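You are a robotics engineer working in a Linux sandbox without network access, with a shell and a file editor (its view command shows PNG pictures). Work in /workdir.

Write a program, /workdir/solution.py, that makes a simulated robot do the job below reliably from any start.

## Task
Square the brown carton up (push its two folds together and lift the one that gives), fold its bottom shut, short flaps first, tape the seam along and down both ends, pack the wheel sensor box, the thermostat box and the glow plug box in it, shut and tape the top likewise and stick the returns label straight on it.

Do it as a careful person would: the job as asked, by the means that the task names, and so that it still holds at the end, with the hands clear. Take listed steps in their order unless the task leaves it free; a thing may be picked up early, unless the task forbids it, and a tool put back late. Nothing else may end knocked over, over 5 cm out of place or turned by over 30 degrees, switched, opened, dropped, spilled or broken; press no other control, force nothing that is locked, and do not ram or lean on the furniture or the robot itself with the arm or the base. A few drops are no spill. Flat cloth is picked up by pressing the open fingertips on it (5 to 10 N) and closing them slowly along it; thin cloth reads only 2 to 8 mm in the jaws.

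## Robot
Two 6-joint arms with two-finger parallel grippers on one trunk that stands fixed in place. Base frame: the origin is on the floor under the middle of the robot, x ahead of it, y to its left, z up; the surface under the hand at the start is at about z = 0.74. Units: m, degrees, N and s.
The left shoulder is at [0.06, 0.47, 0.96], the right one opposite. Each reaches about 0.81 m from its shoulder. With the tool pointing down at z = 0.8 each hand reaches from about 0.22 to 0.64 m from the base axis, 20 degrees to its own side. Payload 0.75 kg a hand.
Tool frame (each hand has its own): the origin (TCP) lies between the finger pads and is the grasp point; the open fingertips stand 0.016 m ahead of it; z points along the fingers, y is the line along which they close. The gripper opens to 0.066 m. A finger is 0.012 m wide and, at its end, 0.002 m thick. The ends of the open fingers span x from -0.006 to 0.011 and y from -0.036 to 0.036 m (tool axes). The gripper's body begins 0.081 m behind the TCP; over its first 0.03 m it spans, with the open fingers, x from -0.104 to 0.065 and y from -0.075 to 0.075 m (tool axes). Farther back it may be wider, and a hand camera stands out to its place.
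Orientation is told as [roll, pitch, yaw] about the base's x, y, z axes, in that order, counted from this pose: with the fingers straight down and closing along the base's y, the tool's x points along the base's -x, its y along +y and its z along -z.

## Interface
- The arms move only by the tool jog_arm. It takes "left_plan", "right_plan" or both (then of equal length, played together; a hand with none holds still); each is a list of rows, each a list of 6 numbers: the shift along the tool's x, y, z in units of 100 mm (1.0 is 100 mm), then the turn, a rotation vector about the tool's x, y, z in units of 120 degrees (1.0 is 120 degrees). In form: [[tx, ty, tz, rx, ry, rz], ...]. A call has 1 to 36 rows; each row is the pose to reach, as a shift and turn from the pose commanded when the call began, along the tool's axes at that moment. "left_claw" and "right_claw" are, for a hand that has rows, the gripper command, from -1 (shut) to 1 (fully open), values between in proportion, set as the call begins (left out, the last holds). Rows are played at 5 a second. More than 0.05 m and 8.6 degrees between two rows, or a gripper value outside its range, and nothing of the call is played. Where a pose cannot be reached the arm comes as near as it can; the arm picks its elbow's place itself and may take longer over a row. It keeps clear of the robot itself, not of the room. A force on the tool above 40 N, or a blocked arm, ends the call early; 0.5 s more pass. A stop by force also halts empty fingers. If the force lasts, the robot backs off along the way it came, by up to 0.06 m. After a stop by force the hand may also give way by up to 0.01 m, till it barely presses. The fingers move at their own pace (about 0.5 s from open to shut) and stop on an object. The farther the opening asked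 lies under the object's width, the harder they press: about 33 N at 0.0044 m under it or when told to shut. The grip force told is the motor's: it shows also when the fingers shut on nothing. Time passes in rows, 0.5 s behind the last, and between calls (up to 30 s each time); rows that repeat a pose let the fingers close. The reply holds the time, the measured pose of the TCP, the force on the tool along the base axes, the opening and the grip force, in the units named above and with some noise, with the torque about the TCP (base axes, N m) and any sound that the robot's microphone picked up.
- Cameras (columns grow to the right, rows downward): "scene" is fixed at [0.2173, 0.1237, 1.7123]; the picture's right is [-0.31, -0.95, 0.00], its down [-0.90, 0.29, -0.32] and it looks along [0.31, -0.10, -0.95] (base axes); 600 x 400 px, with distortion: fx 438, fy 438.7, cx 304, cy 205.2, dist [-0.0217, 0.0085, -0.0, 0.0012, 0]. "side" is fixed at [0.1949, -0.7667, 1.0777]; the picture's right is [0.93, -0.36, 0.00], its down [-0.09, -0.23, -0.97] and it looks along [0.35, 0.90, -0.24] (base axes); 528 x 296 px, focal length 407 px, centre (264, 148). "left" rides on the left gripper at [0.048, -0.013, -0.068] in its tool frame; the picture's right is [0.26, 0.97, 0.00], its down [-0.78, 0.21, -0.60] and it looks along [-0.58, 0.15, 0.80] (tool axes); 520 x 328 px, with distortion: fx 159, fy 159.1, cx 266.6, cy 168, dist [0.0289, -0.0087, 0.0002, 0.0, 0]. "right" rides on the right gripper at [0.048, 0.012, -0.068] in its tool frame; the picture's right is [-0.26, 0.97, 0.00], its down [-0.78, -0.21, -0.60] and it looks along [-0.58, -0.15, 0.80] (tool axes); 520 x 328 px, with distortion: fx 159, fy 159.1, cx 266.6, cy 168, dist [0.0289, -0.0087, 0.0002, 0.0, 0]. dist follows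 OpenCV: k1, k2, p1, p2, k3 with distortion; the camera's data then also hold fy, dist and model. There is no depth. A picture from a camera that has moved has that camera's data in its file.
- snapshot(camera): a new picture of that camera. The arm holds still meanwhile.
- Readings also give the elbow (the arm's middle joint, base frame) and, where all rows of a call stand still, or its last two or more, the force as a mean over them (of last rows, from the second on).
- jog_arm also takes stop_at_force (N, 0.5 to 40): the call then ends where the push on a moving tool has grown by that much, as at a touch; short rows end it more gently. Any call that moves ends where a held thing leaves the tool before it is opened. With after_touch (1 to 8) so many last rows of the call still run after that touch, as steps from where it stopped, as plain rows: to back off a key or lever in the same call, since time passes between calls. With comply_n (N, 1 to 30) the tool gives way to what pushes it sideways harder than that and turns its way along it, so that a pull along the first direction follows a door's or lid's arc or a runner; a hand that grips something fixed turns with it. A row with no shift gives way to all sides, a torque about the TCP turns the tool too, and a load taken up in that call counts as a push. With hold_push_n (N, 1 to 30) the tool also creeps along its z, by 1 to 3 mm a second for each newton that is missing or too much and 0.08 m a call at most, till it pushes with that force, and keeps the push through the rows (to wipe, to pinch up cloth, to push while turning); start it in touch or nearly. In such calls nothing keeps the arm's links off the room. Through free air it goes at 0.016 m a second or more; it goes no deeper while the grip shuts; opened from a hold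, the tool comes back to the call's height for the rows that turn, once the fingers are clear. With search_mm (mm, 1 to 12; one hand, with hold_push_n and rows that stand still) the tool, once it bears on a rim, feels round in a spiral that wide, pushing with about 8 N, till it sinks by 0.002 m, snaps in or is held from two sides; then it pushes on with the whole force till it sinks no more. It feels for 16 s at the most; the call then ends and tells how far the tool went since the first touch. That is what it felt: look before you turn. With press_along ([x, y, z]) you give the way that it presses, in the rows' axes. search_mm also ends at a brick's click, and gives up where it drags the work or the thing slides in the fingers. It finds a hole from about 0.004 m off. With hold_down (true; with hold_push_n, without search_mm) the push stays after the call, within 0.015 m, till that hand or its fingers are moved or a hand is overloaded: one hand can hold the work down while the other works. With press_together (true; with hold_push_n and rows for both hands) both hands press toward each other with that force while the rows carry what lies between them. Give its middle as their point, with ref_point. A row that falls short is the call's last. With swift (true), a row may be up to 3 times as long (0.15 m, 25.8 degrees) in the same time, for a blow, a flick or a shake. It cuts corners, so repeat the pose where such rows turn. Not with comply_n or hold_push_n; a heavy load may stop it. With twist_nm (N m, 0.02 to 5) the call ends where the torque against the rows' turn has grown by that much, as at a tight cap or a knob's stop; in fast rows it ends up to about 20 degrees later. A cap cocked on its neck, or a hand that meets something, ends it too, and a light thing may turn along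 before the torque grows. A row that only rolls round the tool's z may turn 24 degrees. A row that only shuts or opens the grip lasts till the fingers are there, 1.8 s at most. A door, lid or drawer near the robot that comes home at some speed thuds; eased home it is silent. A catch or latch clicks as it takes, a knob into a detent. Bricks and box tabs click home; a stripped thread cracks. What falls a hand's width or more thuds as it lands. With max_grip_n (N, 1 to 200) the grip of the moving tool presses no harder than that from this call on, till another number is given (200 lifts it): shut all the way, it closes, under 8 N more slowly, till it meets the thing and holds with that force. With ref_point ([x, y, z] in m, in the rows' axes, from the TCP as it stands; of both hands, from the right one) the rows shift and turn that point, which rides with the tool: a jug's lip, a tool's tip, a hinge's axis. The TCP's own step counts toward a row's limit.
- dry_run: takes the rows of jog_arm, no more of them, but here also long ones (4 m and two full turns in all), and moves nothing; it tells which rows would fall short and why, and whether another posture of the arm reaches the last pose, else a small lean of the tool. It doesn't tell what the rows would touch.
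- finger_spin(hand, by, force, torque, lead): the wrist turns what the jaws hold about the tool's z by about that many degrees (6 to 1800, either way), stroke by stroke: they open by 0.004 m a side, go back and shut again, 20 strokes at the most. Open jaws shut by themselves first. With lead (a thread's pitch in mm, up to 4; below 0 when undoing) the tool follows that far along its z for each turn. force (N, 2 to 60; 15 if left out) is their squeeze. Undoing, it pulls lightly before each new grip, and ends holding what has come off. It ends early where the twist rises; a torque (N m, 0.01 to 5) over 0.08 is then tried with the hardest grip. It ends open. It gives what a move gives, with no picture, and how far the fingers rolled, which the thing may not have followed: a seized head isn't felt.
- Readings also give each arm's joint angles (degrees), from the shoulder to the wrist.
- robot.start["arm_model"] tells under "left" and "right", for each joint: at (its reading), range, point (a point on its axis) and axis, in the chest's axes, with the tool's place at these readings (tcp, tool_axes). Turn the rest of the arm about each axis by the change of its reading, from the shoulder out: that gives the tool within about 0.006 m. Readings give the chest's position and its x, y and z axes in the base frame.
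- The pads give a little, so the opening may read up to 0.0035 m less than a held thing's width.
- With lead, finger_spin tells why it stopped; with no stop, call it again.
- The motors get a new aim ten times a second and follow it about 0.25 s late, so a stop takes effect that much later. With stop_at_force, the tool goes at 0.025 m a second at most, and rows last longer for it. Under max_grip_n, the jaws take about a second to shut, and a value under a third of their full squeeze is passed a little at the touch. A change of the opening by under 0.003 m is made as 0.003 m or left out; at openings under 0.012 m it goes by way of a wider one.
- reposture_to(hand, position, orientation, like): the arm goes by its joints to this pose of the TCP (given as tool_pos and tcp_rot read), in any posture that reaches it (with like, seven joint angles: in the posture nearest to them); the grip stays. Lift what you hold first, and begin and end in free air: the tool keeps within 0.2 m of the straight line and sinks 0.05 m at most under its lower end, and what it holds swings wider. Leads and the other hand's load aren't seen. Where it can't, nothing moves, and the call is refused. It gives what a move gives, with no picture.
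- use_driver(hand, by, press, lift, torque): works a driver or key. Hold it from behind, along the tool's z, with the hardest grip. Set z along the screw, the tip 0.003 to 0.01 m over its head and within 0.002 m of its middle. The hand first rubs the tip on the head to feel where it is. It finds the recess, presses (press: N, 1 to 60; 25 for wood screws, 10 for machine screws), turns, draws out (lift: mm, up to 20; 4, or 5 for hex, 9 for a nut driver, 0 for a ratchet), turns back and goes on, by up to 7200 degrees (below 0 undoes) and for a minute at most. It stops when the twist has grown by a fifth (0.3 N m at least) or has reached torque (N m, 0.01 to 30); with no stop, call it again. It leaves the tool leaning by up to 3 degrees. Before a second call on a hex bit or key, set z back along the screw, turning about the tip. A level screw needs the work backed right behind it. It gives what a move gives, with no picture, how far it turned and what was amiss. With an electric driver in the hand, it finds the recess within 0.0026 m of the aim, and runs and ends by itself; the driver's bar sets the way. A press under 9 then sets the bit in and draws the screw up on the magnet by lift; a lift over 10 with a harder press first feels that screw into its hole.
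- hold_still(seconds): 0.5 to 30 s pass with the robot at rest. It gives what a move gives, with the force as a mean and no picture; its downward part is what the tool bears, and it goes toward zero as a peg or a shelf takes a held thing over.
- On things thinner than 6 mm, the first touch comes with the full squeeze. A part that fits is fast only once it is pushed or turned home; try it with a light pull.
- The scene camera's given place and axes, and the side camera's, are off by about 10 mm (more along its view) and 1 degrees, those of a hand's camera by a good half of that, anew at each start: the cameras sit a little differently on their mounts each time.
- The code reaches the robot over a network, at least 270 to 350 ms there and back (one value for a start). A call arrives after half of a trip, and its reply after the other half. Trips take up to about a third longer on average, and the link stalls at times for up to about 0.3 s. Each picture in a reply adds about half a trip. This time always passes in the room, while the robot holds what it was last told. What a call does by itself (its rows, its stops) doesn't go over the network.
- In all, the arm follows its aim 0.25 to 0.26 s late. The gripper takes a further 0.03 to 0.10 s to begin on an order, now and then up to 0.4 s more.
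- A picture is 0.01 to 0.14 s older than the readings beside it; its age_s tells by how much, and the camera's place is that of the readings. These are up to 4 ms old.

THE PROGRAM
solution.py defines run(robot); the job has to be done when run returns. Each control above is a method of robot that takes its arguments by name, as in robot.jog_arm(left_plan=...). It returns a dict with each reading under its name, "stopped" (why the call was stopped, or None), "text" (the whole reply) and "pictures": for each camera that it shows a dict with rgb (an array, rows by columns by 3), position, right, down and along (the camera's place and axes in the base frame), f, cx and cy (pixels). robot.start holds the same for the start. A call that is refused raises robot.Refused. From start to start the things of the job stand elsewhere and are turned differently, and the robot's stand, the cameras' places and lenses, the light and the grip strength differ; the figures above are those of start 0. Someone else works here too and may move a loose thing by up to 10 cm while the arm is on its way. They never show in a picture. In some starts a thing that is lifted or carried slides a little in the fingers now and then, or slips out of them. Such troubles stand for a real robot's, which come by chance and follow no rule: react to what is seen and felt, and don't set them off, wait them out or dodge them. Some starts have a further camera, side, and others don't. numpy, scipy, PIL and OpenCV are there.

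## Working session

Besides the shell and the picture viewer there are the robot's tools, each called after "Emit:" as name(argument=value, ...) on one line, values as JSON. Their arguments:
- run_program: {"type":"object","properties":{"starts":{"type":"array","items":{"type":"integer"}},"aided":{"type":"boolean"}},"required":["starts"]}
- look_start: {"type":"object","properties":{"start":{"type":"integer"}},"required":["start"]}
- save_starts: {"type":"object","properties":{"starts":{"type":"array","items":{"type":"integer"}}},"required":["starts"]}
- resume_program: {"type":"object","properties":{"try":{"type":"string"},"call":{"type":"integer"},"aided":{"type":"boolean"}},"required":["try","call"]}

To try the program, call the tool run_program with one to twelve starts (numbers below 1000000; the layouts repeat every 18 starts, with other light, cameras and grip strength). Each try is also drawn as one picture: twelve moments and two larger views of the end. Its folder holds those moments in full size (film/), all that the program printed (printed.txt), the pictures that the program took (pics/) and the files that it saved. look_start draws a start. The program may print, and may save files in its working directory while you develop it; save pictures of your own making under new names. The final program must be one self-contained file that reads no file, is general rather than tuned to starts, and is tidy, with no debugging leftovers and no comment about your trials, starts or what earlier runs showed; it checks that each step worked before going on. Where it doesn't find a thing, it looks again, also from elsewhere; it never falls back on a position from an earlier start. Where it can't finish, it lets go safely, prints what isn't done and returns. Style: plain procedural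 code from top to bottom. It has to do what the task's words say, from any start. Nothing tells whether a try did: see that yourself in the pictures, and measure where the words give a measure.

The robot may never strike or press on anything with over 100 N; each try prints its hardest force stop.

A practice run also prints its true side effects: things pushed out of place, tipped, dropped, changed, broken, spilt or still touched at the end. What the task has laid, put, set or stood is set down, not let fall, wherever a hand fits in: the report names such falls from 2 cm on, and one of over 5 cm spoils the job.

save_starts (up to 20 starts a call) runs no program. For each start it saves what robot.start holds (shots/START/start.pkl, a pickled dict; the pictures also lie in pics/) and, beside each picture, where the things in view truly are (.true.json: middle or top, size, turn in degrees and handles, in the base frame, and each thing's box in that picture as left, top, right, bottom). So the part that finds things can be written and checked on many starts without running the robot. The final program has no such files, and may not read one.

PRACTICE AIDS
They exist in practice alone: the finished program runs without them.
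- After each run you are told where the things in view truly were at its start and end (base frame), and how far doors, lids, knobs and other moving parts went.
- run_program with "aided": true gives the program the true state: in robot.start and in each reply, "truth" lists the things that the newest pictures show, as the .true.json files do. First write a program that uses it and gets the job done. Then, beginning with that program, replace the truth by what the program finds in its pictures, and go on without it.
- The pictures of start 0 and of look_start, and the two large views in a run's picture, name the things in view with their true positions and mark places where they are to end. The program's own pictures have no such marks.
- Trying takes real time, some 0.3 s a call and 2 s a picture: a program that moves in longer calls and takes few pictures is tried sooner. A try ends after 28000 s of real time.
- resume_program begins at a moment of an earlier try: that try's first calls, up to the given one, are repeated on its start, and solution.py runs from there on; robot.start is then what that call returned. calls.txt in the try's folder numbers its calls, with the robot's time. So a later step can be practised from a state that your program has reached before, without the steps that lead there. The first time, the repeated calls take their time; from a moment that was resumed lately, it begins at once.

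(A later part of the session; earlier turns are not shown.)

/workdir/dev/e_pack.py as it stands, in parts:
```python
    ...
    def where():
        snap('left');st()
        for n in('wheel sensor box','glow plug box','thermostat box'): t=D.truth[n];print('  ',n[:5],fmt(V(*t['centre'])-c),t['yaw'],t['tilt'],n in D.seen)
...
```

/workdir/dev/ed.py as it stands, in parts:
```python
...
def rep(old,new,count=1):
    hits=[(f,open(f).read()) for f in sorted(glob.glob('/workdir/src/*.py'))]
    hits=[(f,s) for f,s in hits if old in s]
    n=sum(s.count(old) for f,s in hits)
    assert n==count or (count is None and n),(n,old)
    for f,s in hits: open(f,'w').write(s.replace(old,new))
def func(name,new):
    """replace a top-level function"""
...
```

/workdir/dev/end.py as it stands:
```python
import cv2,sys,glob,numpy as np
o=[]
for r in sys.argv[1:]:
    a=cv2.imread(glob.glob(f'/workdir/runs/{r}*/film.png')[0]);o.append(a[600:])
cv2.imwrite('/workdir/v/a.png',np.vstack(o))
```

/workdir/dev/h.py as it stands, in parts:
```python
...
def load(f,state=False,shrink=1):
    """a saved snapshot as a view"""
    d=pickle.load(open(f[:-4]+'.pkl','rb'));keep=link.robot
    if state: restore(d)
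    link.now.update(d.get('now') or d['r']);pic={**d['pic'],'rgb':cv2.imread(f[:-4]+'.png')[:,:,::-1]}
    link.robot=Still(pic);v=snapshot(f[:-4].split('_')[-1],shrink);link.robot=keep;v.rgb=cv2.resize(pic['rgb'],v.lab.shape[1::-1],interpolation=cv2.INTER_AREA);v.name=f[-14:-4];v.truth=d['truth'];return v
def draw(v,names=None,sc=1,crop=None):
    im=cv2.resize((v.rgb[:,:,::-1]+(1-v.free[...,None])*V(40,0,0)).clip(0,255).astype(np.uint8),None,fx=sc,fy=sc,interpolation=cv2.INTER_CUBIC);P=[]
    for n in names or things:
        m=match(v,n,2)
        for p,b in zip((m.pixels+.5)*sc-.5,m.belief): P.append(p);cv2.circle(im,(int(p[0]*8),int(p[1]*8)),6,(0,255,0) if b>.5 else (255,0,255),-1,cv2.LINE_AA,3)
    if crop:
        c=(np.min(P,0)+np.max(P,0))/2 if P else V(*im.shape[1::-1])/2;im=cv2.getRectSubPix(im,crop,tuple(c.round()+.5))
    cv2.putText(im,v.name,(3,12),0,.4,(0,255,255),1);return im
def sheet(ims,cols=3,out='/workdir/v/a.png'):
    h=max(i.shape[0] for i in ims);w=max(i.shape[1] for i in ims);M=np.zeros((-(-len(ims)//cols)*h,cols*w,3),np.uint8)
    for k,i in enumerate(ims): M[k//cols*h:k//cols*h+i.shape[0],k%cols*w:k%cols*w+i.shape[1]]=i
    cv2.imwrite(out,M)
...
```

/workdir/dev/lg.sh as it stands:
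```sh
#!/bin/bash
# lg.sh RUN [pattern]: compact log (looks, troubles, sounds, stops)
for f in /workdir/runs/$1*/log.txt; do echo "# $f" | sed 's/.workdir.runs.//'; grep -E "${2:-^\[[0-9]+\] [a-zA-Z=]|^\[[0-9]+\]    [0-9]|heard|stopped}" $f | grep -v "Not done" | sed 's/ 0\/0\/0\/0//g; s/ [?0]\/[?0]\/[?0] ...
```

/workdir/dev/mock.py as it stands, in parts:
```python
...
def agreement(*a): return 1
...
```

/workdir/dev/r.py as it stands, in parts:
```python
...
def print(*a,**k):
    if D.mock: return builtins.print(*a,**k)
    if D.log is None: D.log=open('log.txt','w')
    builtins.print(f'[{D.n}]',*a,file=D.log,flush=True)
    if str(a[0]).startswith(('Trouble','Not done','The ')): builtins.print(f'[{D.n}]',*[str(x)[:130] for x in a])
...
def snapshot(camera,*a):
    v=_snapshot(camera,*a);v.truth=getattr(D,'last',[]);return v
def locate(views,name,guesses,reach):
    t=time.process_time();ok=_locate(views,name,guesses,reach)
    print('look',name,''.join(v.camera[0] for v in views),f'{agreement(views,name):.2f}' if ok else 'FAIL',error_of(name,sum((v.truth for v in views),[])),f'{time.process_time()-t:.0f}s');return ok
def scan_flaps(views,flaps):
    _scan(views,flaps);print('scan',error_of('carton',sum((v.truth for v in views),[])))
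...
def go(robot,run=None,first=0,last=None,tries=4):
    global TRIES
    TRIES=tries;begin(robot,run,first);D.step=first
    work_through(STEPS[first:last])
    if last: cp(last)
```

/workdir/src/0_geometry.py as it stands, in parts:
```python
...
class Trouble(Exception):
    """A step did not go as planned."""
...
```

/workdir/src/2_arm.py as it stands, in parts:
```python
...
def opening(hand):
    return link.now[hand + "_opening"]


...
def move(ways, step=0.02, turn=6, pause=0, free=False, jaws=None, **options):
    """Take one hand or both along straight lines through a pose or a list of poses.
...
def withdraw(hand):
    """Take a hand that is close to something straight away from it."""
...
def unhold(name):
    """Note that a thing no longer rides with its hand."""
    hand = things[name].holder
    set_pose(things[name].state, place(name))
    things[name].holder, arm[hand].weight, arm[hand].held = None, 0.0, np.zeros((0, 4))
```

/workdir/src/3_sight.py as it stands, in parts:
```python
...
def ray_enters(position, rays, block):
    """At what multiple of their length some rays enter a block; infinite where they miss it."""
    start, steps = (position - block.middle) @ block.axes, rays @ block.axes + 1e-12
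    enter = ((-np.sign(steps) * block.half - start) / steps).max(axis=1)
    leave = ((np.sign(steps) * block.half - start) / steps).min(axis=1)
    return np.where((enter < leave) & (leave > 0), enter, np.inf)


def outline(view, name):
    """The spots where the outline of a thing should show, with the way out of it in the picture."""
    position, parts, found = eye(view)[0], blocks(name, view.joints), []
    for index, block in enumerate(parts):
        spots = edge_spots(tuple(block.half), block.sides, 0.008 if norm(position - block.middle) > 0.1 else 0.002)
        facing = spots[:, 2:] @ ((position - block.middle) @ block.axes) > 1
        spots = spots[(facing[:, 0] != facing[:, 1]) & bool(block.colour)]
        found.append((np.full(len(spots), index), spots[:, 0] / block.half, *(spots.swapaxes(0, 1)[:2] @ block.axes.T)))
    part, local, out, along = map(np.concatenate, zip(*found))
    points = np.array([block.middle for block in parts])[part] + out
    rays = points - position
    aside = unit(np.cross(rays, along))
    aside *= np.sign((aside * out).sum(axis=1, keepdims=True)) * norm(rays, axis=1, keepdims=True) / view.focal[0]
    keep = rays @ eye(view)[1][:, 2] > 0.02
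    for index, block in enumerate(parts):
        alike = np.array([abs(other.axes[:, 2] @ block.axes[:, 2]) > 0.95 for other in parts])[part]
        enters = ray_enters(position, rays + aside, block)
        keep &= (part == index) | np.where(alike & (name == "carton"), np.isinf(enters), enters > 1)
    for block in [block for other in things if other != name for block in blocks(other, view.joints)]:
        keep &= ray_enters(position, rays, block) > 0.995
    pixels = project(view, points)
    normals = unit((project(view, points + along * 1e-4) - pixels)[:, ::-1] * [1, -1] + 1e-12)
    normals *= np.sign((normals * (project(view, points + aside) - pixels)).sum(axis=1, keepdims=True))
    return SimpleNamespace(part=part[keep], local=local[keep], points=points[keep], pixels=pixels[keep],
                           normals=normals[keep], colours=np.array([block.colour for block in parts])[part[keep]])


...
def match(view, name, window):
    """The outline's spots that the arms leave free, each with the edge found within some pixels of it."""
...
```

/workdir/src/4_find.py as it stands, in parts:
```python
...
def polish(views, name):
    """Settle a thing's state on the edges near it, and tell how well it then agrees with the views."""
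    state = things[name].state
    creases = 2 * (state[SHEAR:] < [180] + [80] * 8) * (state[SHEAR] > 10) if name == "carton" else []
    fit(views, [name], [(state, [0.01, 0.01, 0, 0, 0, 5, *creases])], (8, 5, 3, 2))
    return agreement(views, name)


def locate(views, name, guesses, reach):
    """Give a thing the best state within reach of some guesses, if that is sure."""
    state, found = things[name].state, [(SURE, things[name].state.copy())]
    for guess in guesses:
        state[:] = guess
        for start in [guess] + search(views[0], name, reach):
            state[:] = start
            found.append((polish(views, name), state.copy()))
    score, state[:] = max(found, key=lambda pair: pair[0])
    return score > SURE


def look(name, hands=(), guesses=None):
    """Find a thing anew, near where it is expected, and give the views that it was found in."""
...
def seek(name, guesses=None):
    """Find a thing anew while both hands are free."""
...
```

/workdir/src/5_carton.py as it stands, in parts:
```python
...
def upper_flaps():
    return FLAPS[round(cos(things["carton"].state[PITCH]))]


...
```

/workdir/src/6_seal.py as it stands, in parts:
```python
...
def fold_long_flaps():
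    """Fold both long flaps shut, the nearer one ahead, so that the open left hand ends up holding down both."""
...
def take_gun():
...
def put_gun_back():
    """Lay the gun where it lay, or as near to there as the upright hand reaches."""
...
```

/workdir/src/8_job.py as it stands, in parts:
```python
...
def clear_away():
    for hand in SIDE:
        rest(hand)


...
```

```bash
cd /workdir; cat src/7_pack.py src/8_job.py; cat dev/h.py dev/ed.py
```

```text
# ---------------------------------------------------------------- packing

FLOOR = BENCH + 2 * BOARD
# For each box in turn: its place across the carton, its tilt, and how far above the floor it is let go.
SLOTS = [(-0.028, 17, 0.002), (0.028, -17, 0.002), (0.003, 0, 0.007)]


def box_opening(name):
    return min(BOXES[name][1][1] + 0.016, 0.066)


def picking_way(name):
    """The best way to come down on a box, and the room that it has."""
    state, height = things[name].state, BOXES[name][1][2]
    poses = [(state[:3] + Z * (height / 2 - 0.004), pointing(state[YAW] + turn, 70)) for turn in (0, 180)]
    ways = [[shifted(pose, Z * 0.055), pose] for pose in poses]
    return max([(way, room("left", way, box_opening(name), [name])) for way in ways], key=lambda pair: pair[1])


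def freeing_shift(name):
    """The shortest shift that brings a box to where the hand has reach and room to take it."""
    state, own = things[name].state, blocks(name)[0]
    rim = own.middle + (np.array(list(product(np.linspace(-1, 1, 7), (-1, 0, 1), [0]))) * own.half) @ own.axes.T
    others = [block for other in things if other != name for block in blocks(other)]
    for far, turn in product((0.03, 0.06, 0.09, 0.13, 0.18), range(0, 360, 30)):
        shift = spin(Z, state[YAW] + turn) @ X * far
        clear = np.min([distance(rim + np.linspace(0 * X, shift, 9)[:, None], block).min(axis=1) for block in others], axis=0)
        state[:3] = own.middle + shift
        good = clear.min() > min(clear[0] - 0.001, 0.005) and state[0] > min(own.middle[0], 0.37) and picking_way(name)[1] > 0.008
        state[:3] = own.middle
        if good:
            return shift
    raise Trouble(f"there is no way to get at the {name}")


def drag_box(name):
    state = things[name].state

    def plan():
        shift = freeing_shift(name)
        spot = state[:3] + Z * BOXES[name][1][2] / 2 - unit(shift) * 0.006
        ways = [dragging_way(spot, spot + shift, pointing(heading(spot - shoulder("left")) + turn, dip))
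                for turn, dip in product((0, 30, -30), (60, 80, 50, 40))]
        return {"left": roomiest("left", ways, 0.015, [name])}

    move(approach(name, plan, 0.015), step=0.008, free=True)
    state[:3] += freeing_shift(name)


def take_box(name):
    for _ in range(5):
        way, space = picking_way(name)
        if space < 0.001:
            drag_box(name)
        else:
            begin_way("left", way, box_opening(name), [name])
        look(name, ["left"])
        way, space = picking_way(name)
        if space > -0.001 and norm(way[0][0] - meant("left")[0]) < 0.012 and norm(turn_between(way[0][1], meant("left")[1])) < 10:
            move({"left": way}, step=0.008, jaws=box_opening(name))
            grip(["left"], 14, BOXES[name][1][1] - 0.006, BOXES[name][1][1] + 0.004)
            hold("left", name, 1)
            move({"left": shifted(way[0], Z * 0.02)}, free=True)
            return
    raise Trouble(f"the {name} cannot be taken")


def entering_way(pose):
    """The way into the open carton, down to a pose."""
    seam = level_frame(things["carton"].state)[1][:, 1]
    return [shifted(pose, Z * (BENCH + height - pose[0][2]) + seam * back) for height, back in ((0.25, 0.05), (0.16, 0))] + [pose]


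def spread_boxes(width):
    """Push the two packed boxes to the long walls with the backs of the fingers."""
    way = entering_way(at_carton(Z * -0.027, pointing(-90, 70)))
    begin_way("left", way, 0, ("carton", *BOXES))
    move({"left": way}, step=0.012)
    set_jaws(["left"], width + 0.003, pause=4)
    move({"left": way[1::-1]}, jaws=0.045, free=True)
    for name, side in zip(job.packed, (-1, 1)):
        things[name].state[:3] += level_frame(things["carton"].state)[1][:, 0] * side * 0.03


def pack(name):
    """Set a box down in the carton, along the seam and clear of where the short flaps swing."""
    across, tilt, lift = SLOTS[len(job.packed)]
    state, size = things[name].state, BOXES[name][1]

    def plan():
        middle, axes = level_frame(things["carton"].state)
        spot = middle * [1, 1, 0] + axes[:, 0] * (across - sin(tilt) * (size[2] / 2 - 0.004))
        spot[2] = FLOOR + lift + (size[2] * cos(tilt) + size[1] * abs(sin(tilt))) / 2
        poses = [compose((spot, axes @ spin(Y, tilt) @ spin(Z, turn)), inverse(pose_of(state))) for turn in (90, -90)]
        return {"left": entering_way(min(poses, key=lambda pose: pose[1][:, 2] @ axes[:, 1]))}

    if not things[name].holder:
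        seek("carton")
        to_work()
        rest("right")
        if len(job.packed) == 2:
            spread_boxes(size[1])
        seek(name)
        take_box(name)
    approach("carton", plan, None, BOXES)
    look_in_hand(name, [])
    way = plan()["left"]
    move({"left": way}, step=0.012)
    unhold(name)
    set_jaws(["left"], size[1] + 0.01)
    move({"left": way[1]}, step=0.015, free=True)
    state[2:YAW] = FLOOR + size[2] / 2, 0, 0
    look(name, ["left"])
    move({"left": way[0]}, step=0.015, free=True)
    job.packed.append(name)


# ---------------------------------------------------------------- the label

def take_label():
    """Pinch the label where it sticks out of the feeder, and draw it off."""
    def plan():
        ways = []
        for azimuth in (90, 100, 70, 50):
            pose = vec(-0.047, -0.032, 0), pointing(azimuth, 12, 90)
            shifts = [vec(-0.004, -0.04, 0.004), vec(0, -0.012, 0), 0 * X, vec(-0.004, 0, 0.004), vec(0, 0, 0.04), vec(0.04, 0, 0.11)]
            ways.append([compose(place("label"), shifted(pose, shift)) for shift in shifts])
        return {"right": roomiest("right", ways, 0.03, ("label", "feeder"))}

    seek("label")
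    place_feeder()
    way = approach("label", plan, 0.03, ["feeder"])["right"]
    move({"right": way[:2]}, step=0.008, free=True)
    move({"right": way[2]}, step=0.005)
    grip(["right"], 200, -1, 0.004)
    hold("right", "label", 0)
    move({"right": way[3:]}, step=0.008, free=True)


def stick_label():
    """Lay the label on the nearer top flap, along the seam, and press it on all over."""
    def lay(height, aside=0.0):
        pose = vec(-0.042 - aside, -min(height, 0.04)**2 / 0.22, LID + height), spin(Z, -90)
        return compose(compose(level_frame(things["carton"].state), pose), pinch)

    def press(y, height):
        return at_carton(vec(-0.04, y, LID + height), pointing(-135, 52), 0.006)

    if not things["label"].holder:
        rest("left")
        take_label()
    state = things["label"].state
    pinch = inverse(pose_of(state))
    approach("carton", lambda: {"right": [lay(0.1), lay(0.011)]}, None)
    move({"right": lay(0.06)}, free=True)
    move({"right": [lay(height) for height in (0.04, 0.03, 0.02, 0.011)]}, step=0.004)
    unhold("label")
    state[2:YAW] = BENCH + 2 * LID, 0, 0
    begin_way("left", [press(-0.035, 0.04), press(0, 0)], 0, ("carton", "label"))
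    move({"left": [press(-0.035, -0.012), press(-0.035, 0.012), press(0, 0.015), press(0, -0.012)]}, step=0.008)
    move({"right": lay(0.015)}, jaws=0.013, pause=3)
    move({"right": [lay(0.015, 0.04), lay(0.05, 0.08)]}, step=0.004, free=True)
    move({"left": press(0, 0.03)}, step=0.008, free=True)
    rest("right")
    set_jaws(["left"], 0.03)
    move({"left": [at_carton(vec(-0.042, y, LID + height), pointing(-90, 55), 0.006)
                   for y in np.linspace(-0.05, 0.05, 7) for height in (0.012, -0.01, 0.012)]}, step=0.008, free=True)
    move({"left": meant("left", Z * 0.06)}, jaws=0.066, free=True)
    look("carton", ["left"])
    look("label", ["left"])
    if abs(wrap(state[YAW] - things["carton"].state[YAW], 90)) > 5:
        print("The label is stuck on, but askew.")
# ---------------------------------------------------------------- the job

def turned_states(*pitches):
    state = things["carton"].state
    return [on_bench("carton", [*state[:PITCH], pitch, *state[YAW:]]) for pitch in pitches]


def stand_bottom_up():
    seek("carton", turned_states(90, 180))
    stand_up(180)


def turn_over():
    seek("carton", turned_states(180, 270, 360))
    if things["carton"].state[PITCH] == 180:
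        lay_down()
    stand_up(360)


def clear_away():
    for hand in SIDE:
        rest(hand)


TRIES = 4
STEPS = [("finding the things", survey),
         ("squaring the carton", square_up),
         ("standing it bottom up", stand_bottom_up),
         ("folding the bottom's short flaps", fold_short_flaps),
         ("shutting and taping the bottom", seal),
         ("turning the carton over", turn_over),
         *[(f"packing the {name}", partial(pack, name)) for name in BOXES],
         ("folding the top's short flaps", fold_short_flaps),
         ("shutting and taping the top", seal),
         ("sticking the label on", stick_label),
         ("taking the hands clear", clear_away)]


def back_off():
    """After trouble, put the gun back and take the hands that hold nothing away."""
    for hand in SIDE:
        if not len(arm[hand].held):
            withdraw(hand)
    if "gun" in things and things["gun"].holder:
        put_gun_back()


def attempt(title, action):
    """Do something, and tell whether it worked."""
    try:
        action()
    except (Trouble, link.robot.Refused) as trouble:
        print(f"Trouble while {title}: {trouble}.")
        return False
    return True


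def work_through(steps):
    for index, (title, step) in enumerate(steps):
        for _ in range(TRIES):
            if attempt(title, step):
                break
            attempt("backing off", back_off)
        else:
            print("Not done:", ", ".join(title for title, _ in steps[index:]))
            return
    print("The carton is packed, taped and labelled.")


def run(robot):
    link.robot = robot
    link.now.update(robot.start)
    for hand in SIDE:
        settle(hand)
    work_through(STEPS)
"""dev harness: executes src/*.py in this namespace, adds truth helpers"""
import glob,pickle,os,sys,copy,traceback,time
for _f in sorted(glob.glob('/workdir/src/*.py')): exec(compile(open(_f).read(),_f,'exec'))
np.set_printoptions(precision=4,suppress=True,linewidth=200)
V=vec
D=SimpleNamespace(n=0,truth={},seen=[],mock=False,robot=None)
def fmt(v,k=1000): return '('+','.join(f'{x*k:.0f}' for x in v)+')'
def dump():
    return dict(n=D.n,truth=D.truth,seen=D.seen,now={k:v for k,v in link.now.items() if k not in('pictures','truth')},arm=arm,scene_fix=scene_fix,
        things={k:{**vars(t),'shape':None} for k,t in things.items()},job=globals().get('job'))
def restore(st):
    D.n=st['n'];link.now.update(st['now']);D.truth=st['truth'];D.seen=st['seen'];arm.update(st['arm']);scene_fix[:]=st['scene_fix'];things.clear()
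    for k,t in st['things'].items(): things[k]=SimpleNamespace(**{**t,'shape':SHAPES[k]})
    if st.get('job'): vars(job).update(vars(st['job']))
class Still:
    def __init__(s,pic): s.pic=pic
    def snapshot(s,camera): return dict(pictures={camera:s.pic},text='')
def load(f,state=False,shrink=1):
    """a saved snapshot as a view"""
    d=pickle.load(open(f[:-4]+'.pkl','rb'));keep=link.robot
    if state: restore(d)
    link.now.update(d.get('now') or d['r']);pic={**d['pic'],'rgb':cv2.imread(f[:-4]+'.png')[:,:,::-1]}
    link.robot=Still(pic);v=snapshot(f[:-4].split('_')[-1],shrink);link.robot=keep;v.rgb=cv2.resize(pic['rgb'],v.lab.shape[1::-1],interpolation=cv2.INTER_AREA);v.name=f[-14:-4];v.truth=d['truth'];return v
def draw(v,names=None,sc=1,crop=None):
    im=cv2.resize((v.rgb[:,:,::-1]+(1-v.free[...,None])*V(40,0,0)).clip(0,255).astype(np.uint8),None,fx=sc,fy=sc,interpolation=cv2.INTER_CUBIC);P=[]
    for n in names or things:
        m=match(v,n,2)
        for p,b in zip((m.pixels+.5)*sc-.5,m.belief): P.append(p);cv2.circle(im,(int(p[0]*8),int(p[1]*8)),6,(0,255,0) if b>.5 else (255,0,255),-1,cv2.LINE_AA,3)
    if crop:
        c=(np.min(P,0)+np.max(P,0))/2 if P else V(*im.shape[1::-1])/2;im=cv2.getRectSubPix(im,crop,tuple(c.round()+.5))
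    cv2.putText(im,v.name,(3,12),0,.4,(0,255,255),1);return im
def sheet(ims,cols=3,out='/workdir/v/a.png'):
    h=max(i.shape[0] for i in ims);w=max(i.shape[1] for i in ims);M=np.zeros((-(-len(ims)//cols)*h,cols*w,3),np.uint8)
    for k,i in enumerate(ims): M[k//cols*h:k//cols*h+i.shape[0],k%cols*w:k%cols*w+i.shape[1]]=i
    cv2.imwrite(out,M)
def why(hand,poses,all=False):
    q=None;L=[]
    for i,p in enumerate(poses):
        ps=postures(hand,p)
        if not ps: L.append((-1,i,'out of reach',fmt(p[0]),round(norm(p[0]-p[1]@LINKS[5]-shoulder(hand)),3)));continue
        q=ps[0] if q is None else posture_near(hand,p,q)
        N=gapnames();g=gaps(hand,q[None])[0]+[n.startswith(('carton','bench','other')) for n in N]
        L.append((min(g.min(),min((q-LOW).min()-4,(HIGH-q).min()-4,q[2]-22,abs(q[4])-5)/100),i,fmt(p[0]),fmt(q,1),N[g.argmin()],round(g.min(),3)))
    for l in L if all else [min(L)]: print('  ',*l[1:])
def gapnames(): return [n+str(i) for n in [*FIXTURES,*[n for n in things if not things[n].holder]] for i,b in enumerate(blocks(n))]+['base','other']
def true_state(truth,like):
    """carton state from a truth list (nan where unseen)"""
    T={t['name']:t for t in truth};s=np.full(15,np.nan)
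    W=[n for n in T if n.endswith(' wall')];F=[n for n in T if 'flap' in n and('front' in n or 'back' in n)]
    for i,(e,f) in enumerate(product(('bottom','top'),('left','right','back','front'))): s[7+i]=T.get(f'brown carton {f} {e} flap',{}).get('now',np.nan)
    if W: s[6]=a=T[W[0]]['now'] if 'back' not in W[0] else 180-T[W[0]]['now']
    if W and F:
        u=-unit(V(*T[W[0]]['axis']));n=F[0];d=unit(V(*T[n]['axis']))*(1 if ('front' in n)==('bottom' in n) else -1)
        e=unit(np.cross(u,d));d=np.cross(e,u);C=[V(*T[n]['centre'])+k*(e*(.0018+.085*sin(a))-d*.085*cos(a)) for n,k in(('brown carton',1),('brown carton back wall',-1)) if n in T]
        C+=[V(*T[n]['centre'])-k*(d*(.12+.0018*sin(a))+e*.0018*cos(a)) for n,k in(('brown carton left wall',1),('brown carton right wall',-1)) if n in T]
        s[:3]=np.mean(C,0);s[5]=heading(d)-90;s[3]=np.degrees(np.arcsin(d[2]));l=u@spin(Z,s[5]);s[4]=np.degrees(np.arctan2(l[0],l[2]))
        s[4:6]=like[4:6]+wrap(s[4:6]-like[4:6])
    return s
def fs(s): return (fmt(s[:3])+' '+' '.join(f'{x+.01:.0f}' for x in s[3:7])+' '+' '.join('/'.join(f'{x+.01:.0f}' for x in s[k]) for k in FLAPS.values())).replace('nan','?').replace('-0','0')
import glob
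def rep(old,new,count=1):
    hits=[(f,open(f).read()) for f in sorted(glob.glob('/workdir/src/*.py'))]
    hits=[(f,s) for f,s in hits if old in s]
    n=sum(s.count(old) for f,s in hits)
    assert n==count or (count is None and n),(n,old)
    for f,s in hits: open(f,'w').write(s.replace(old,new))
def func(name,new):
    """replace a top-level function"""
    import re
    for f in sorted(glob.glob('/workdir/src/*.py')):
        s=open(f).read();m=re.search(rf'^def {name}\(.*?(?=^\n\n\S|\Z)',s,re.S|re.M)
        if m:
            open(f,'w').write(s[:m.start()]+(new.strip('\n')+'\n'+s[m.end():] if new else s[m.end()+2:]));return
    raise KeyError(name)
```

```bash
cd /workdir; bash dev/lg.sh 074 | tail -12; cat > /tmp/a.py <<'E'
exec(open('/workdir/dev/h.py').read())
a=load('/workdir/runs/074_start0/s256_left.png',True)
b=load('/workdir/runs/074_start0/s255_scene.png')
n='wheel sensor box'
print(agreement([a],n),agreement([b],n),polish([b,a],n),agreement([a],n),agreement([b],n))
sheet([draw(a,[n],2,(500,400)),draw(b,[n],3,(500,400))],2)
E
python /tmp/a.py
```

```text
[228] carton slr 0.78 (410,-3,792) 0 360 -1 88 90/90/90/90 1/1/0/0 | true (415,-3,792) 0 360 -1 88 90/90/?/90 1/1/1/1
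[237] carton slr 0.73 (435,-48,792) 0 360 36 87 90/90/90/90 1/0/0/0 | true (440,-48,792) 0 360 36 88 90/90/90/90 1/0/1/1
[237] == cp 6 t=630
[238] carton s 0.77 (434,-48,792) 0 360 36 87 90/90/90/90 1/0/0/1 | true (440,-48,792) 0 360 36 88 90/90/90/90 1/0/1/1
[240] wheel sensor s 0.85 (371,288,758) 7 | true-est (5,-2,0) yaw -0 tilt 0
[244] wheel sensor ls 0.85 (371,288,758) 7 | true-est (5,-2,0) yaw -0 tilt 0
[250] carton sl 0.78 (434,-47,792) 0 360 36 87 90/90/90/90 1/0/0/1 | true (440,-48,792) 0 360 36 88 90/90/90/90 1/0/1/1
[251] in hand wheel sensor (0,1,0) (0,0,0) (377,-25,978) -54 | true-est (5,-2,-1) yaw 1 tilt 17
[256] wheel sensor ls FAIL (408,-66,765) -54 | true-est (2,-6,-0) yaw 3 tilt 0
[256] wheel sensor sl FAIL (408,-66,765) -54 | true-est (2,-6,-0) yaw 3 tilt 0
[256] raised at pack:113>look:55
[256] Trouble while packing the wheel sensor: the wheel sensor box is not seen where it should be.
0.3179229365105793 0.14407269666346062 0.5301728337104424 0.6045438383633024 0.14952942301311664
```

View /workdir/v/a.png

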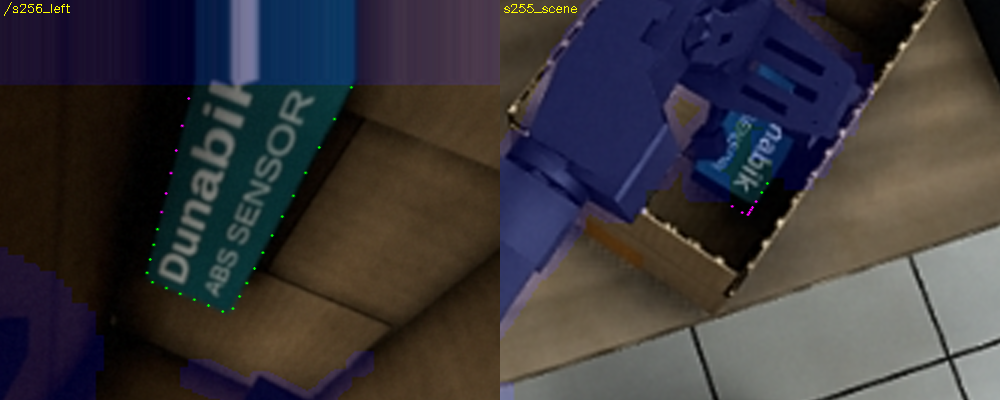

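```bash
cd /workdir; cat > /tmp/e.py <<'E'
exec(open('/workdir/dev/ed.py').read())
rep('''def locate(views, name, guesses, reach):
    """Give a thing the best state within reach of some guesses, if that is sure."""
    state, found = things[name].state, [(SURE, things[name].state.copy())]''','''def locate(views, name, guesses, reach, sure=SURE):
    """Give a thing the best state within reach of some guesses, if that is sure."""
    state, found = things[name].state, [(sure, things[name].state.copy())]''')
rep('''    return score > SURE
''','''    return score > sure
''')
rep('''    move({"left": way[1]}, step=0.015, free=True)
    state[2:YAW] = FLOOR + size[2] / 2, 0, 0
    look(name, ["left"])
    move({"left": way[0]}, step=0.015, free=True)
''','''    move({"left": way[1::-1]}, step=0.015, free=True)
    state[2:YAW] = FLOOR + size[2] / 2, 0, 0
    if not locate([snapshot("left")], name, [state.copy()], (0.06, 0.06, 30), 0.35):
        raise Trouble(f"the {name} is not seen in the carton")
''')
E
python /tmp/e.py; sed -i 's/^def locate(views,name,guesses,reach):/def locate(views,name,*a):/; s/_locate(views,name,guesses,reach)/_locate(views,name,*a)/' dev/r.py
cat > solution.py <<'E'
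exec(open('/workdir/dev/r.py').read())
def run(robot): go(robot,'074',6,tries=1)
E
```

```text
(no output)
```

Emit:
resume_program(try="074_start0", call=237, aided=true)

```text
start 0: the program ran to its end; ended at 823 s after 75 calls; force stops 0; side effects: none; picture: runs/075_start0/film.png
truly, at the start (base frame, m): brown carton middle [0.48, 0.065, 0.742], turned -90.0 degrees; wheel sensor box middle [0.374, 0.247, 0.758], turned -176.0 degrees; brown carton inside top [0.435, 0.065, 0.828], turned -90.0 degrees; thermostat box middle [0.511, 0.342, 0.76], turned -53.0 degrees; glow plug box middle [0.623, 0.282, 0.754], turned 59.0 degrees; returns label middle [0.405, -0.33, 0.815], turned -90.0 degrees; brown carton back bottom flap middle [0.386, -0.105, 0.752], turned to 0.0 degrees (shut 90.0, open 0.0); brown carton right bottom flap middle [0.39, -0.14, 0.745], turned to -0.0 degrees (shut 90.0, open 0.0); brown carton front bottom flap middle [0.386, 0.065, 0.742], turned to 0.0 degrees (shut 90.0, open 0.0); brown carton back wall middle [0.48, -0.105, 0.752], turned to 178.0 degrees (shut 90.0, open 0.0); brown carton left bottom flap middle [0.39, 0.1, 0.749], turned to 0.0 degrees (shut 90.0, open 0.0); brown carton left wall middle [0.48, 0.1, 0.749], turned to 2.0 degrees (shut 90.0, open 0.0); brown carton back top flap middle [0.574, -0.105, 0.752], turned to 0.0 degrees (shut 90.0, open 0.0); brown carton right top flap middle [0.57, -0.14, 0.745], turned to -0.0 degrees (shut 90.0, open 0.0); brown carton front top flap middle [0.574, 0.065, 0.742], turned to 0.0 degrees (shut 90.0, open 0.0); brown carton left top flap middle [0.57, 0.1, 0.749], turned to 0.0 degrees (shut 90.0, open 0.0)
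truly, at the end (base frame, m): brown carton middle [0.497, 0.005, 0.792], turned -51.0 degrees; wheel sensor box middle [0.387, -0.091, 0.765], turned 129.0 degrees; brown carton inside top [0.429, -0.049, 0.748], turned -51.0 degrees; thermostat box middle [0.435, -0.049, 0.767], turned -51.0 degrees; glow plug box middle [0.483, -0.017, 0.761], turned -51.0 degrees; returns label middle [0.405, -0.33, 0.815], turned -90.0 degrees; brown carton right top flap middle [0.479, -0.114, 0.84], turned to 89.4 degrees (shut 90.0, open 0.0); brown carton left top flap middle [0.383, 0.011, 0.837], turned to 92.9 degrees (shut 90.0, open 0.0); brown carton left wall middle [0.355, 0.044, 0.792], turned to 87.8 degrees (shut 90.0, open 0.0); brown carton right wall middle [0.507, -0.147, 0.792], turned to 87.8 degrees (shut 90.0, open 0.0); brown carton front top flap middle [0.497, 0.005, 0.886], turned to 0.1 degrees (shut 90.0, open 0.0); brown carton back top flap middle [0.366, -0.108, 0.886], turned to 0.6 degrees (shut 90.0, open 0.0); brown carton left bottom flap middle [0.383, 0.011, 0.746], turned to 89.8 degrees (shut 90.0, open 0.0); brown carton right bottom flap middle [0.479, -0.114, 0.746], turned to 89.8 degrees (shut 90.0, open 0.0); brown carton back wall middle [0.365, -0.108, 0.792], turned to 92.2 degrees (shut 90.0, open 0.0); brown carton front bottom flap middle [0.463, -0.022, 0.742], turned to 90.1 degrees (shut 90.0, open 0.0)
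truly, parts that move: brown carton back bottom flap turns from 90 (shut) to 0 (open) degrees: 0 at the start, -1.2 to 90.4 on the way, 90.1 at the end; brown carton right bottom flap turns from 90 (shut) to 0 (open) degrees: -0 at the start, -0 to 97.6 on the way, 89.8 at the end; brown carton front bottom flap turns from 90 (shut) to 0 (open) degrees: 0 at the start, -0.4 to 90.4 on the way, 90.1 at the end; brown carton back wall turns from 90 (shut) to 0 (open) degrees: 178 at the start, 92.2 to 178 on the way, 92.2 at the end; brown carton left bottom flap turns from 90 (shut) to 0 (open) degrees: 0 at the start, 0 to 97.5 on the way, 89.8 at the end; brown carton left wall turns from 90 (shut) to 0 (open) degrees: 2 at the start, 2 to 87.8 on the way, 87.8 at the end; brown carton back top flap turns from 90 (shut) to 0 (open) degrees: 0 at the start, -3.9 to 1.4 on the way, 0.6 at the end; brown carton right top flap turns from 90 (shut) to 0 (open) degrees: -0 at the start, -0 to 146.8 on the way, 89.4 at the end
[312] Trouble while folding the top's short flaps: a short flap springs up again.
[312] Not done: folding the top's short flaps, shutting and taping the top, sticking the label on, taking the hands clear
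```

```bash
cd /workdir; bash dev/lg.sh 075 | grep -v "rip$"
```

```text
# 075_start0/log.txt
[238] carton s 0.77 (435,-48,792) 0 360 36 87 90/90/90/90 1/0/0/1 | true (440,-48,792) 0 360 36 88 90/90/90/90 1/0/1/1
[240] wheel sensor s 0.84 (371,288,758) 7 | true-est (5,-2,0) yaw -0 tilt 0
[244] wheel sensor ls 0.85 (371,288,758) 7 | true-est (5,-2,0) yaw -0 tilt 0
[250] carton sl 0.79 (434,-47,792) 0 360 36 87 90/90/90/90 0/0/0/1 | true (440,-48,792) 0 360 36 88 90/90/90/90 1/0/1/1
[251] in hand wheel sensor (0,1,2) (-0,0,0) (377,-25,976) -55 | true-est (3,-3,1) yaw -0 tilt 17
[255] wheel sensor l 0.64 (412,-76,765) -53 | true-est (-2,5,-0) yaw 0 tilt 0
[255] == cp 7 t=674
[256] carton s 0.78 (434,-47,792) 0 360 36 86 90/90/90/90 1/0/0/1 | true (440,-48,792) 0 360 36 88 90/?/90/90 1/0/1/1
[258] glow plug s 0.85 (620,300,754) 59 | true-est (5,-1,0) yaw -0 tilt 0
[261] glow plug ls 0.81 (619,299,754) 59 | true-est (6,0,0) yaw 0 tilt 0
[267] carton sl 0.79 (435,-48,792) 0 360 36 87 90/90/90/90 0/0/0/1 | true (440,-48,792) 0 360 36 88 90/90/90/90 1/0/1/1
[268] in hand glow plug (-0,-1,5) (0,1,0) (433,13,975) -54 | true-est (1,-4,2) yaw 0 tilt 17
[272] glow plug l 0.79 (462,-29,761) -54 | true-est (4,-2,-0) yaw 0 tilt 0
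[272] == cp 8 t=716
[273] carton s 0.77 (431,-50,792) 0 360 36 87 90/90/90/90 0/0/-1/1 | true (437,-52,792) 0 360 36 88 90/?/90/90 1/0/1/0
[280] thermostat s 0.85 (506,344,760) -53 | true-est (5,-2,0) yaw -0 tilt 0
[284] thermostat sl 0.79 (422,296,760) -53 | true-est (6,-2,0) yaw -1 tilt 0
[287] thermostat ls 0.82 (423,296,760) -55 | true-est (5,-2,0) yaw 1 tilt 0
[293] carton sl 0.80 (424,-51,792) 0 360 38 87 90/90/90/90 0/0/-1/1 | true (429,-52,792) 0 360 38 88 90/90/90/90 1/0/1/0
[294] in hand thermostat (3,0,5) (-0,-1,-0) (401,-8,970) -54 | true-est (4,-2,-0) yaw 0 tilt 2
[298] thermostat l 0.57 (429,-48,767) -52 | true-est (4,-1,-0) yaw -0 tilt 0
[298] == cp 9 t=778
[299] carton s 0.78 (424,-51,792) 0 360 38 88 90/90/90/90 0/0/-1/1 | true (429,-52,792) 0 360 38 88 90/?/90/90 1/0/1/0
[306] carton slr 0.72 (425,-52,792) 0 360 38 87 90/90/90/90 0/-1/-1/2 | true (429,-52,792) 0 360 38 88 90/90/?/? 1/0/1/0
[312] carton slr 0.76 (427,-51,792) 0 360 39 87 90/90/90/90 93/93/-1/0 | true (431,-52,792) 0 360 38 88 90/90/90/90 93/89/1/0
[312] scan (427,-51,792) 0 360 39 87 90/90/90/90 54/90/-1/0 | true (431,-52,792) 0 360 38 88 90/90/90/90 93/89/1/0
[312] raised at fold_short_flaps:36
[312] Trouble while folding the top's short flaps: a short flap springs up again.
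```

```bash
cd /workdir; cat > /tmp/a.py <<'E'
exec(open('/workdir/dev/h.py').read())
R='/workdir/runs/075_start0/'
vs=[load(R+f,True) for f in('s310_scene.png','s311_left.png','s312_right.png')]
print(polish(vs,'carton'))
s=things['carton'].state
sheet([draw(v,['carton'],2 if v.camera=='scene' else 1,(440,328)) for v in vs],3)
for a in range(38,110,8):
    s[11]=a;print(a,[(round(np.bincount(m.part,m.belief-.45,12)[4],1),(m.part==4).sum()) for m in [match(v,'carton',3) for v in vs]])
E
python /tmp/a.py | sed 's/np.float64//g; s/np.int64//g'
```

```text
0.7648754244613107
38 [((8.2), (40)), ((3.6), (46)), ((2.3), (22))]
46 [((13.8), (39)), ((4.5), (44)), ((1.8), (24))]
54 [((18.2), (40)), ((5.3), (42)), ((1.1), (25))]
62 [((17.9), (42)), ((-2.6), (18)), ((-5.4), (17))]
70 [((16.2), (46)), ((-2.6), (18)), ((1.7), (35))]
78 [((2.9), (8)), ((-1.4), (17)), ((1.5), (37))]
86 [((3.2), (7)), ((1.1), (16)), ((4.8), (39))]
94 [((3.2), (7)), ((5.1), (16)), ((11.4), (28))]
102 [((2.2), (6)), ((-1.2), (23)), ((2.6), (28))]
```

View /workdir/v/a.png

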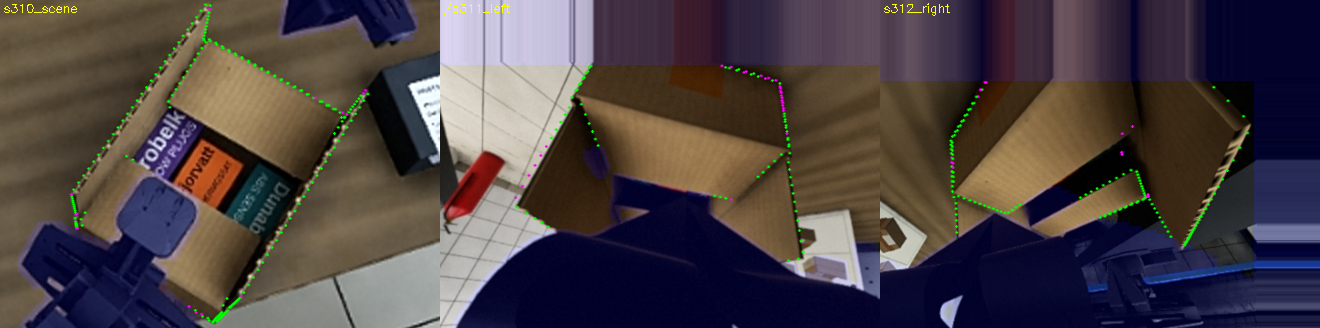

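```bash
cd /workdir; cat > /tmp/e.py <<'E'
exec(open('/workdir/dev/ed.py').read())
rep('''        enters = ray_enters(position, rays + aside, block)
        keep &= (part == index) | np.where(alike & (name == "carton"), np.isinf(enters), enters > 1)
''','''        behind = (ray_enters(position, rays + aside, block) - 1) * norm(rays, axis=1)
        keep &= (part == index) | (behind > 0.05 * alike * (name == "carton"))
''')
E
python /tmp/e.py; python /tmp/a.py | sed 's/np.float64//g; s/np.int64//g'
cat > solution.py <<'E'
exec(open('/workdir/dev/r.py').read())
def run(robot): go(robot,'075',9,tries=1)
E
```

```text
0.779541227705252
38 [((8.3), (41)), ((3.8), (46)), ((2.4), (22))]
46 [((13.7), (39)), ((4.1), (45)), ((1.9), (24))]
54 [((18.1), (40)), ((5.1), (43)), ((1.1), (25))]
62 [((18.3), (43)), ((-3.0), (19)), ((-5.5), (17))]
70 [((16.2), (46)), ((-2.8), (19)), ((1.4), (35))]
78 [((15.3), (46)), ((-1.0), (16)), ((1.3), (37))]
86 [((17.4), (45)), ((1.4), (15)), ((4.6), (39))]
94 [((19.3), (39)), ((8.3), (23)), ((12.1), (29))]
102 [((16.7), (38)), ((-7.0), (37)), ((2.2), (29))]
```

Emit:
resume_program(try="075_start0", call=298, aided=true)

```text
start 0: the program ran to its end; ended at 1077 s after 106 calls; force stops 0; side effects: none; picture: runs/076_start0/film.png
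truly, at the start (base frame, m): brown carton middle [0.48, 0.065, 0.742], turned -90.0 degrees; wheel sensor box middle [0.374, 0.247, 0.758], turned -176.0 degrees; brown carton inside top [0.435, 0.065, 0.828], turned -90.0 degrees; thermostat box middle [0.511, 0.342, 0.76], turned -53.0 degrees; glow plug box middle [0.623, 0.282, 0.754], turned 59.0 degrees; returns label middle [0.405, -0.33, 0.815], turned -90.0 degrees; brown carton back bottom flap middle [0.386, -0.105, 0.752], turned to 0.0 degrees (shut 90.0, open 0.0); brown carton right bottom flap middle [0.39, -0.14, 0.745], turned to -0.0 degrees (shut 90.0, open 0.0); brown carton front bottom flap middle [0.386, 0.065, 0.742], turned to 0.0 degrees (shut 90.0, open 0.0); brown carton back wall middle [0.48, -0.105, 0.752], turned to 178.0 degrees (shut 90.0, open 0.0); brown carton left bottom flap middle [0.39, 0.1, 0.749], turned to 0.0 degrees (shut 90.0, open 0.0); brown carton left wall middle [0.48, 0.1, 0.749], turned to 2.0 degrees (shut 90.0, open 0.0); brown carton back top flap middle [0.574, -0.105, 0.752], turned to 0.0 degrees (shut 90.0, open 0.0); brown carton right top flap middle [0.57, -0.14, 0.745], turned to -0.0 degrees (shut 90.0, open 0.0); brown carton front top flap middle [0.574, 0.065, 0.742], turned to 0.0 degrees (shut 90.0, open 0.0); brown carton left top flap middle [0.57, 0.1, 0.749], turned to 0.0 degrees (shut 90.0, open 0.0)
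truly, at the end (base frame, m): brown carton middle [0.502, -0.004, 0.792], turned -52.0 degrees; wheel sensor box middle [0.392, -0.1, 0.765], turned 128.0 degrees; returns label middle [0.401, -0.089, 0.845], turned -143.0 degrees; label feeder middle [0.431, -0.33, 0.777], turned -90.0 degrees; brown carton back wall middle [0.37, -0.117, 0.792], turned to 92.2 degrees (shut 90.0, open 0.0); brown carton back top flap middle [0.404, -0.09, 0.843], turned to 90.2 degrees (shut 90.0, open 0.0); red tape gun middle [0.618, -0.407, 0.769], turned -97.0 degrees
truly, parts that move: brown carton back bottom flap turns from 90 (shut) to 0 (open) degrees: 0 at the start, 0 to 90.2 on the way, 90 at the end; brown carton right bottom flap turns from 90 (shut) to 0 (open) degrees: -0 at the start, -0 to 90 on the way, 89.7 at the end; brown carton front bottom flap turns from 90 (shut) to 0 (open) degrees: 0 at the start, 0 to 90.2 on the way, 90 at the end; brown carton back wall turns from 90 (shut) to 0 (open) degrees: 178 at the start, 92.1 to 178 on the way, 92.2 at the end; brown carton left bottom flap turns from 90 (shut) to 0 (open) degrees: 0 at the start, 0 to 90 on the way, 89.8 at the end; brown carton left wall turns from 90 (shut) to 0 (open) degrees: 2 at the start, 2 to 87.9 on the way, 87.8 at the end; brown carton back top flap turns from 90 (shut) to 0 (open) degrees: 0 at the start, 0 to 90.3 on the way, 90.2 at the end; brown carton right top flap turns from 90 (shut) to 0 (open) degrees: -0 at the start, -0 to 147.1 on the way, 90 at the end
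[404] The carton is packed, taped and labelled.
```

```bash
cd /workdir; bash dev/lg.sh 076 | grep -v "rip$"
```

```text
# 076_start0/log.txt
[299] carton s 0.77 (425,-52,792) 0 360 37 87 90/90/90/90 0/0/-1/1 | true (430,-52,792) 0 360 37 88 90/?/90/90 1/0/1/0
[306] carton slr 0.73 (425,-52,792) 0 360 37 87 90/90/90/90 0/-1/-1/2 | true (430,-52,792) 0 360 37 88 90/90/?/? 1/0/1/0
[312] carton slr 0.78 (427,-52,792) 0 360 38 87 90/90/90/90 93/93/-1/0 | true (432,-52,792) 0 360 38 88 90/90/90/90 93/89/1/0
[312] scan (427,-52,792) 0 360 38 87 90/90/90/90 94/90/-1/0 | true (432,-52,792) 0 360 38 88 90/90/90/90 93/89/1/0
[312] == cp 10 t=821
[321] carton slr 0.76 (427,-52,792) 0 360 38 88 90/90/90/90 94/90/1/1 | true (432,-52,792) 0 360 38 88 90/90/90/90 93/89/1/0
[330] gun sr 0.83 (617,-408,769) 83 | true-est (5,1,0) yaw -0 tilt 0
[339] carton sl 0.87 (427,-53,792) 0 360 38 87 90/90/90/90 90/90/90/90 | true (432,-54,792) 0 360 38 88 ?/90/?/90 93/90/90/90
[340] in hand gun (-1,-0,-3) (-0,-1,-0) (565,-228,1012) -38 | true-est (4,1,-0) yaw -4 tilt 89
[350] . seal:184>draw_tape:151>roll:132 rF=(-0,-10,-2) o=21.7 heard: snap, rip, snap
[361] gun sr 0.86 (614,-407,769) 84 | true-est (4,-0,0) yaw -1 tilt 0
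[368] carton slr 0.79 (429,-55,792) 0 360 38 87 90/90/90/90 90/90/90/90 | true (434,-56,792) 0 360 38 88 93/90/90/90
[368] tape [1. 1. 1.]
[368] == cp 11 t=970
[370] label s 0.85 (400,-330,815) -0 | true-est (5,-0,0) yaw 0 tilt 0
[374] label sr 0.85 (400,-330,815) 0 | true-est (5,-0,0) yaw -0 tilt 0
[383] carton sr 0.77 (429,-55,792) 0 360 38 87 90/90/90/90 90/90/90/90 | true (434,-56,792) 0 360 38 88 ?/?/90/? 93/90/90/90
[400] carton sl 0.79 (432,-60,792) 0 360 38 87 90/90/90/90 90/90/90/90 | true (436,-61,792) 0 360 38 88 93/90/90/90
[402] label ls 0.83 (398,-88,845) -53 | true-est (3,-1,0) yaw 0 tilt 0
[402] == cp 12 t=1067
[404] The carton is packed, taped and labelled.
```

```bash
cd /workdir; ls runs/076_start0/film; python dev/end.py 076
```

```text
00_630s.png
01_704s.png
02_742s.png
03_793s.png
04_840s.png
05_885s.png
06_934s.png
07_971s.png
08_987s.png
09_1065s.png
10_1067s.png
11_1077s.png
```

View /workdir/v/a.png

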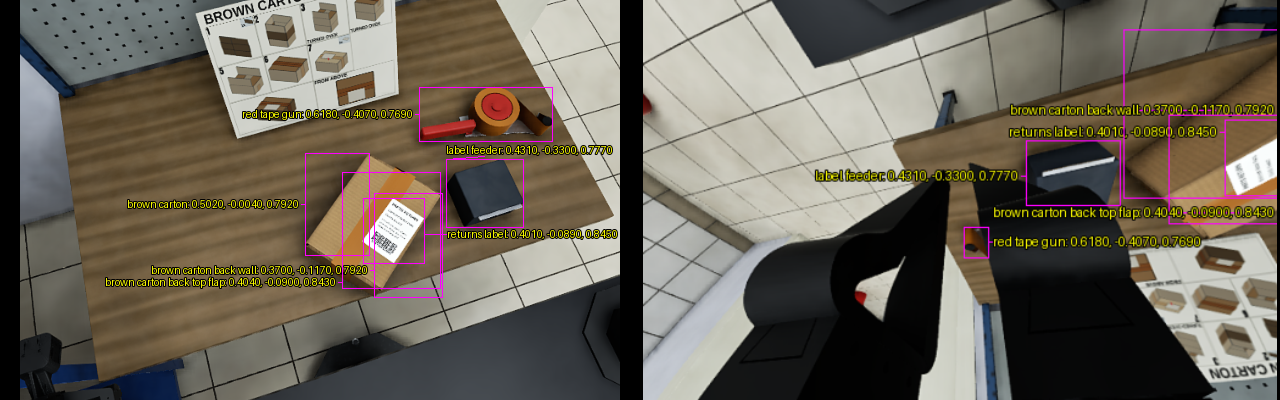

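```bash
cd /workdir; ls v | head -30; ls shots | head -30; python - <<'E'
import cv2,glob
ims=[]
for s in (2,5,8,12):
    f=glob.glob(f'/workdir/shots/{s}/pics/*scene.png')
    ims.append(cv2.imread(f[0])[:200])
import numpy as np
cv2.imwrite('/workdir/v/a.png',np.vstack([np.hstack(ims[:2]),np.hstack(ims[2:])]))
E
```

```text
a.png
b.png
m0.png
m1.png
0
1
10
11
12
13
14
15
16
17
2
3
4
5
6
7
8
9
```

View /workdir/v/a.png

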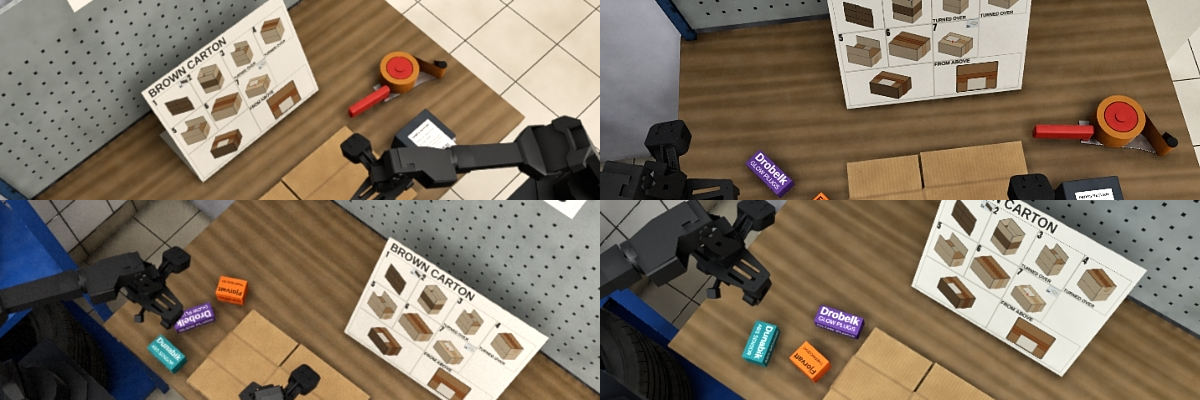

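```bash
cd /workdir; cat > /tmp/e.py <<'E'
exec(open('/workdir/dev/ed.py').read())
func('back_off','''
def back_off():
    """After trouble, note what the hands have lost, take the empty ones away and put the gun back."""
    for name, held in things.items():
        if held.holder and name != "label" and opening(held.holder) < 0.01:
            unhold(name)
            held.state[2:YAW] = AREAS[name][0][2:YAW]
    for hand in SIDE:
        if not len(arm[hand].held):
            withdraw(hand)
    if "gun" in things and things["gun"].holder:
        put_gun_back()
''')
rep('''    state = things["carton"].state
    fold_long_flaps()
    take_gun()
''','''    state, flaps = things["carton"].state, upper_flaps()[2:]
    if state[flaps].max() > 45:
        clear_away()
        seek("gun")
        scan_flaps([snapshot("scene")], flaps)
    fold_long_flaps()
    take_gun()
''')
E
python /tmp/e.py
cat > solution.py <<'E'
exec(open('/workdir/dev/r.py').read())
def run(robot): go(robot,tries=2)
E
(setsid nohup bash -c 'for i in 1 2 3 4 5 6; do sleep 120; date; top -bn1 | head -12 | tail -6; done' > /tmp/top.txt 2>&1 &)
```

```text
(no output)
```

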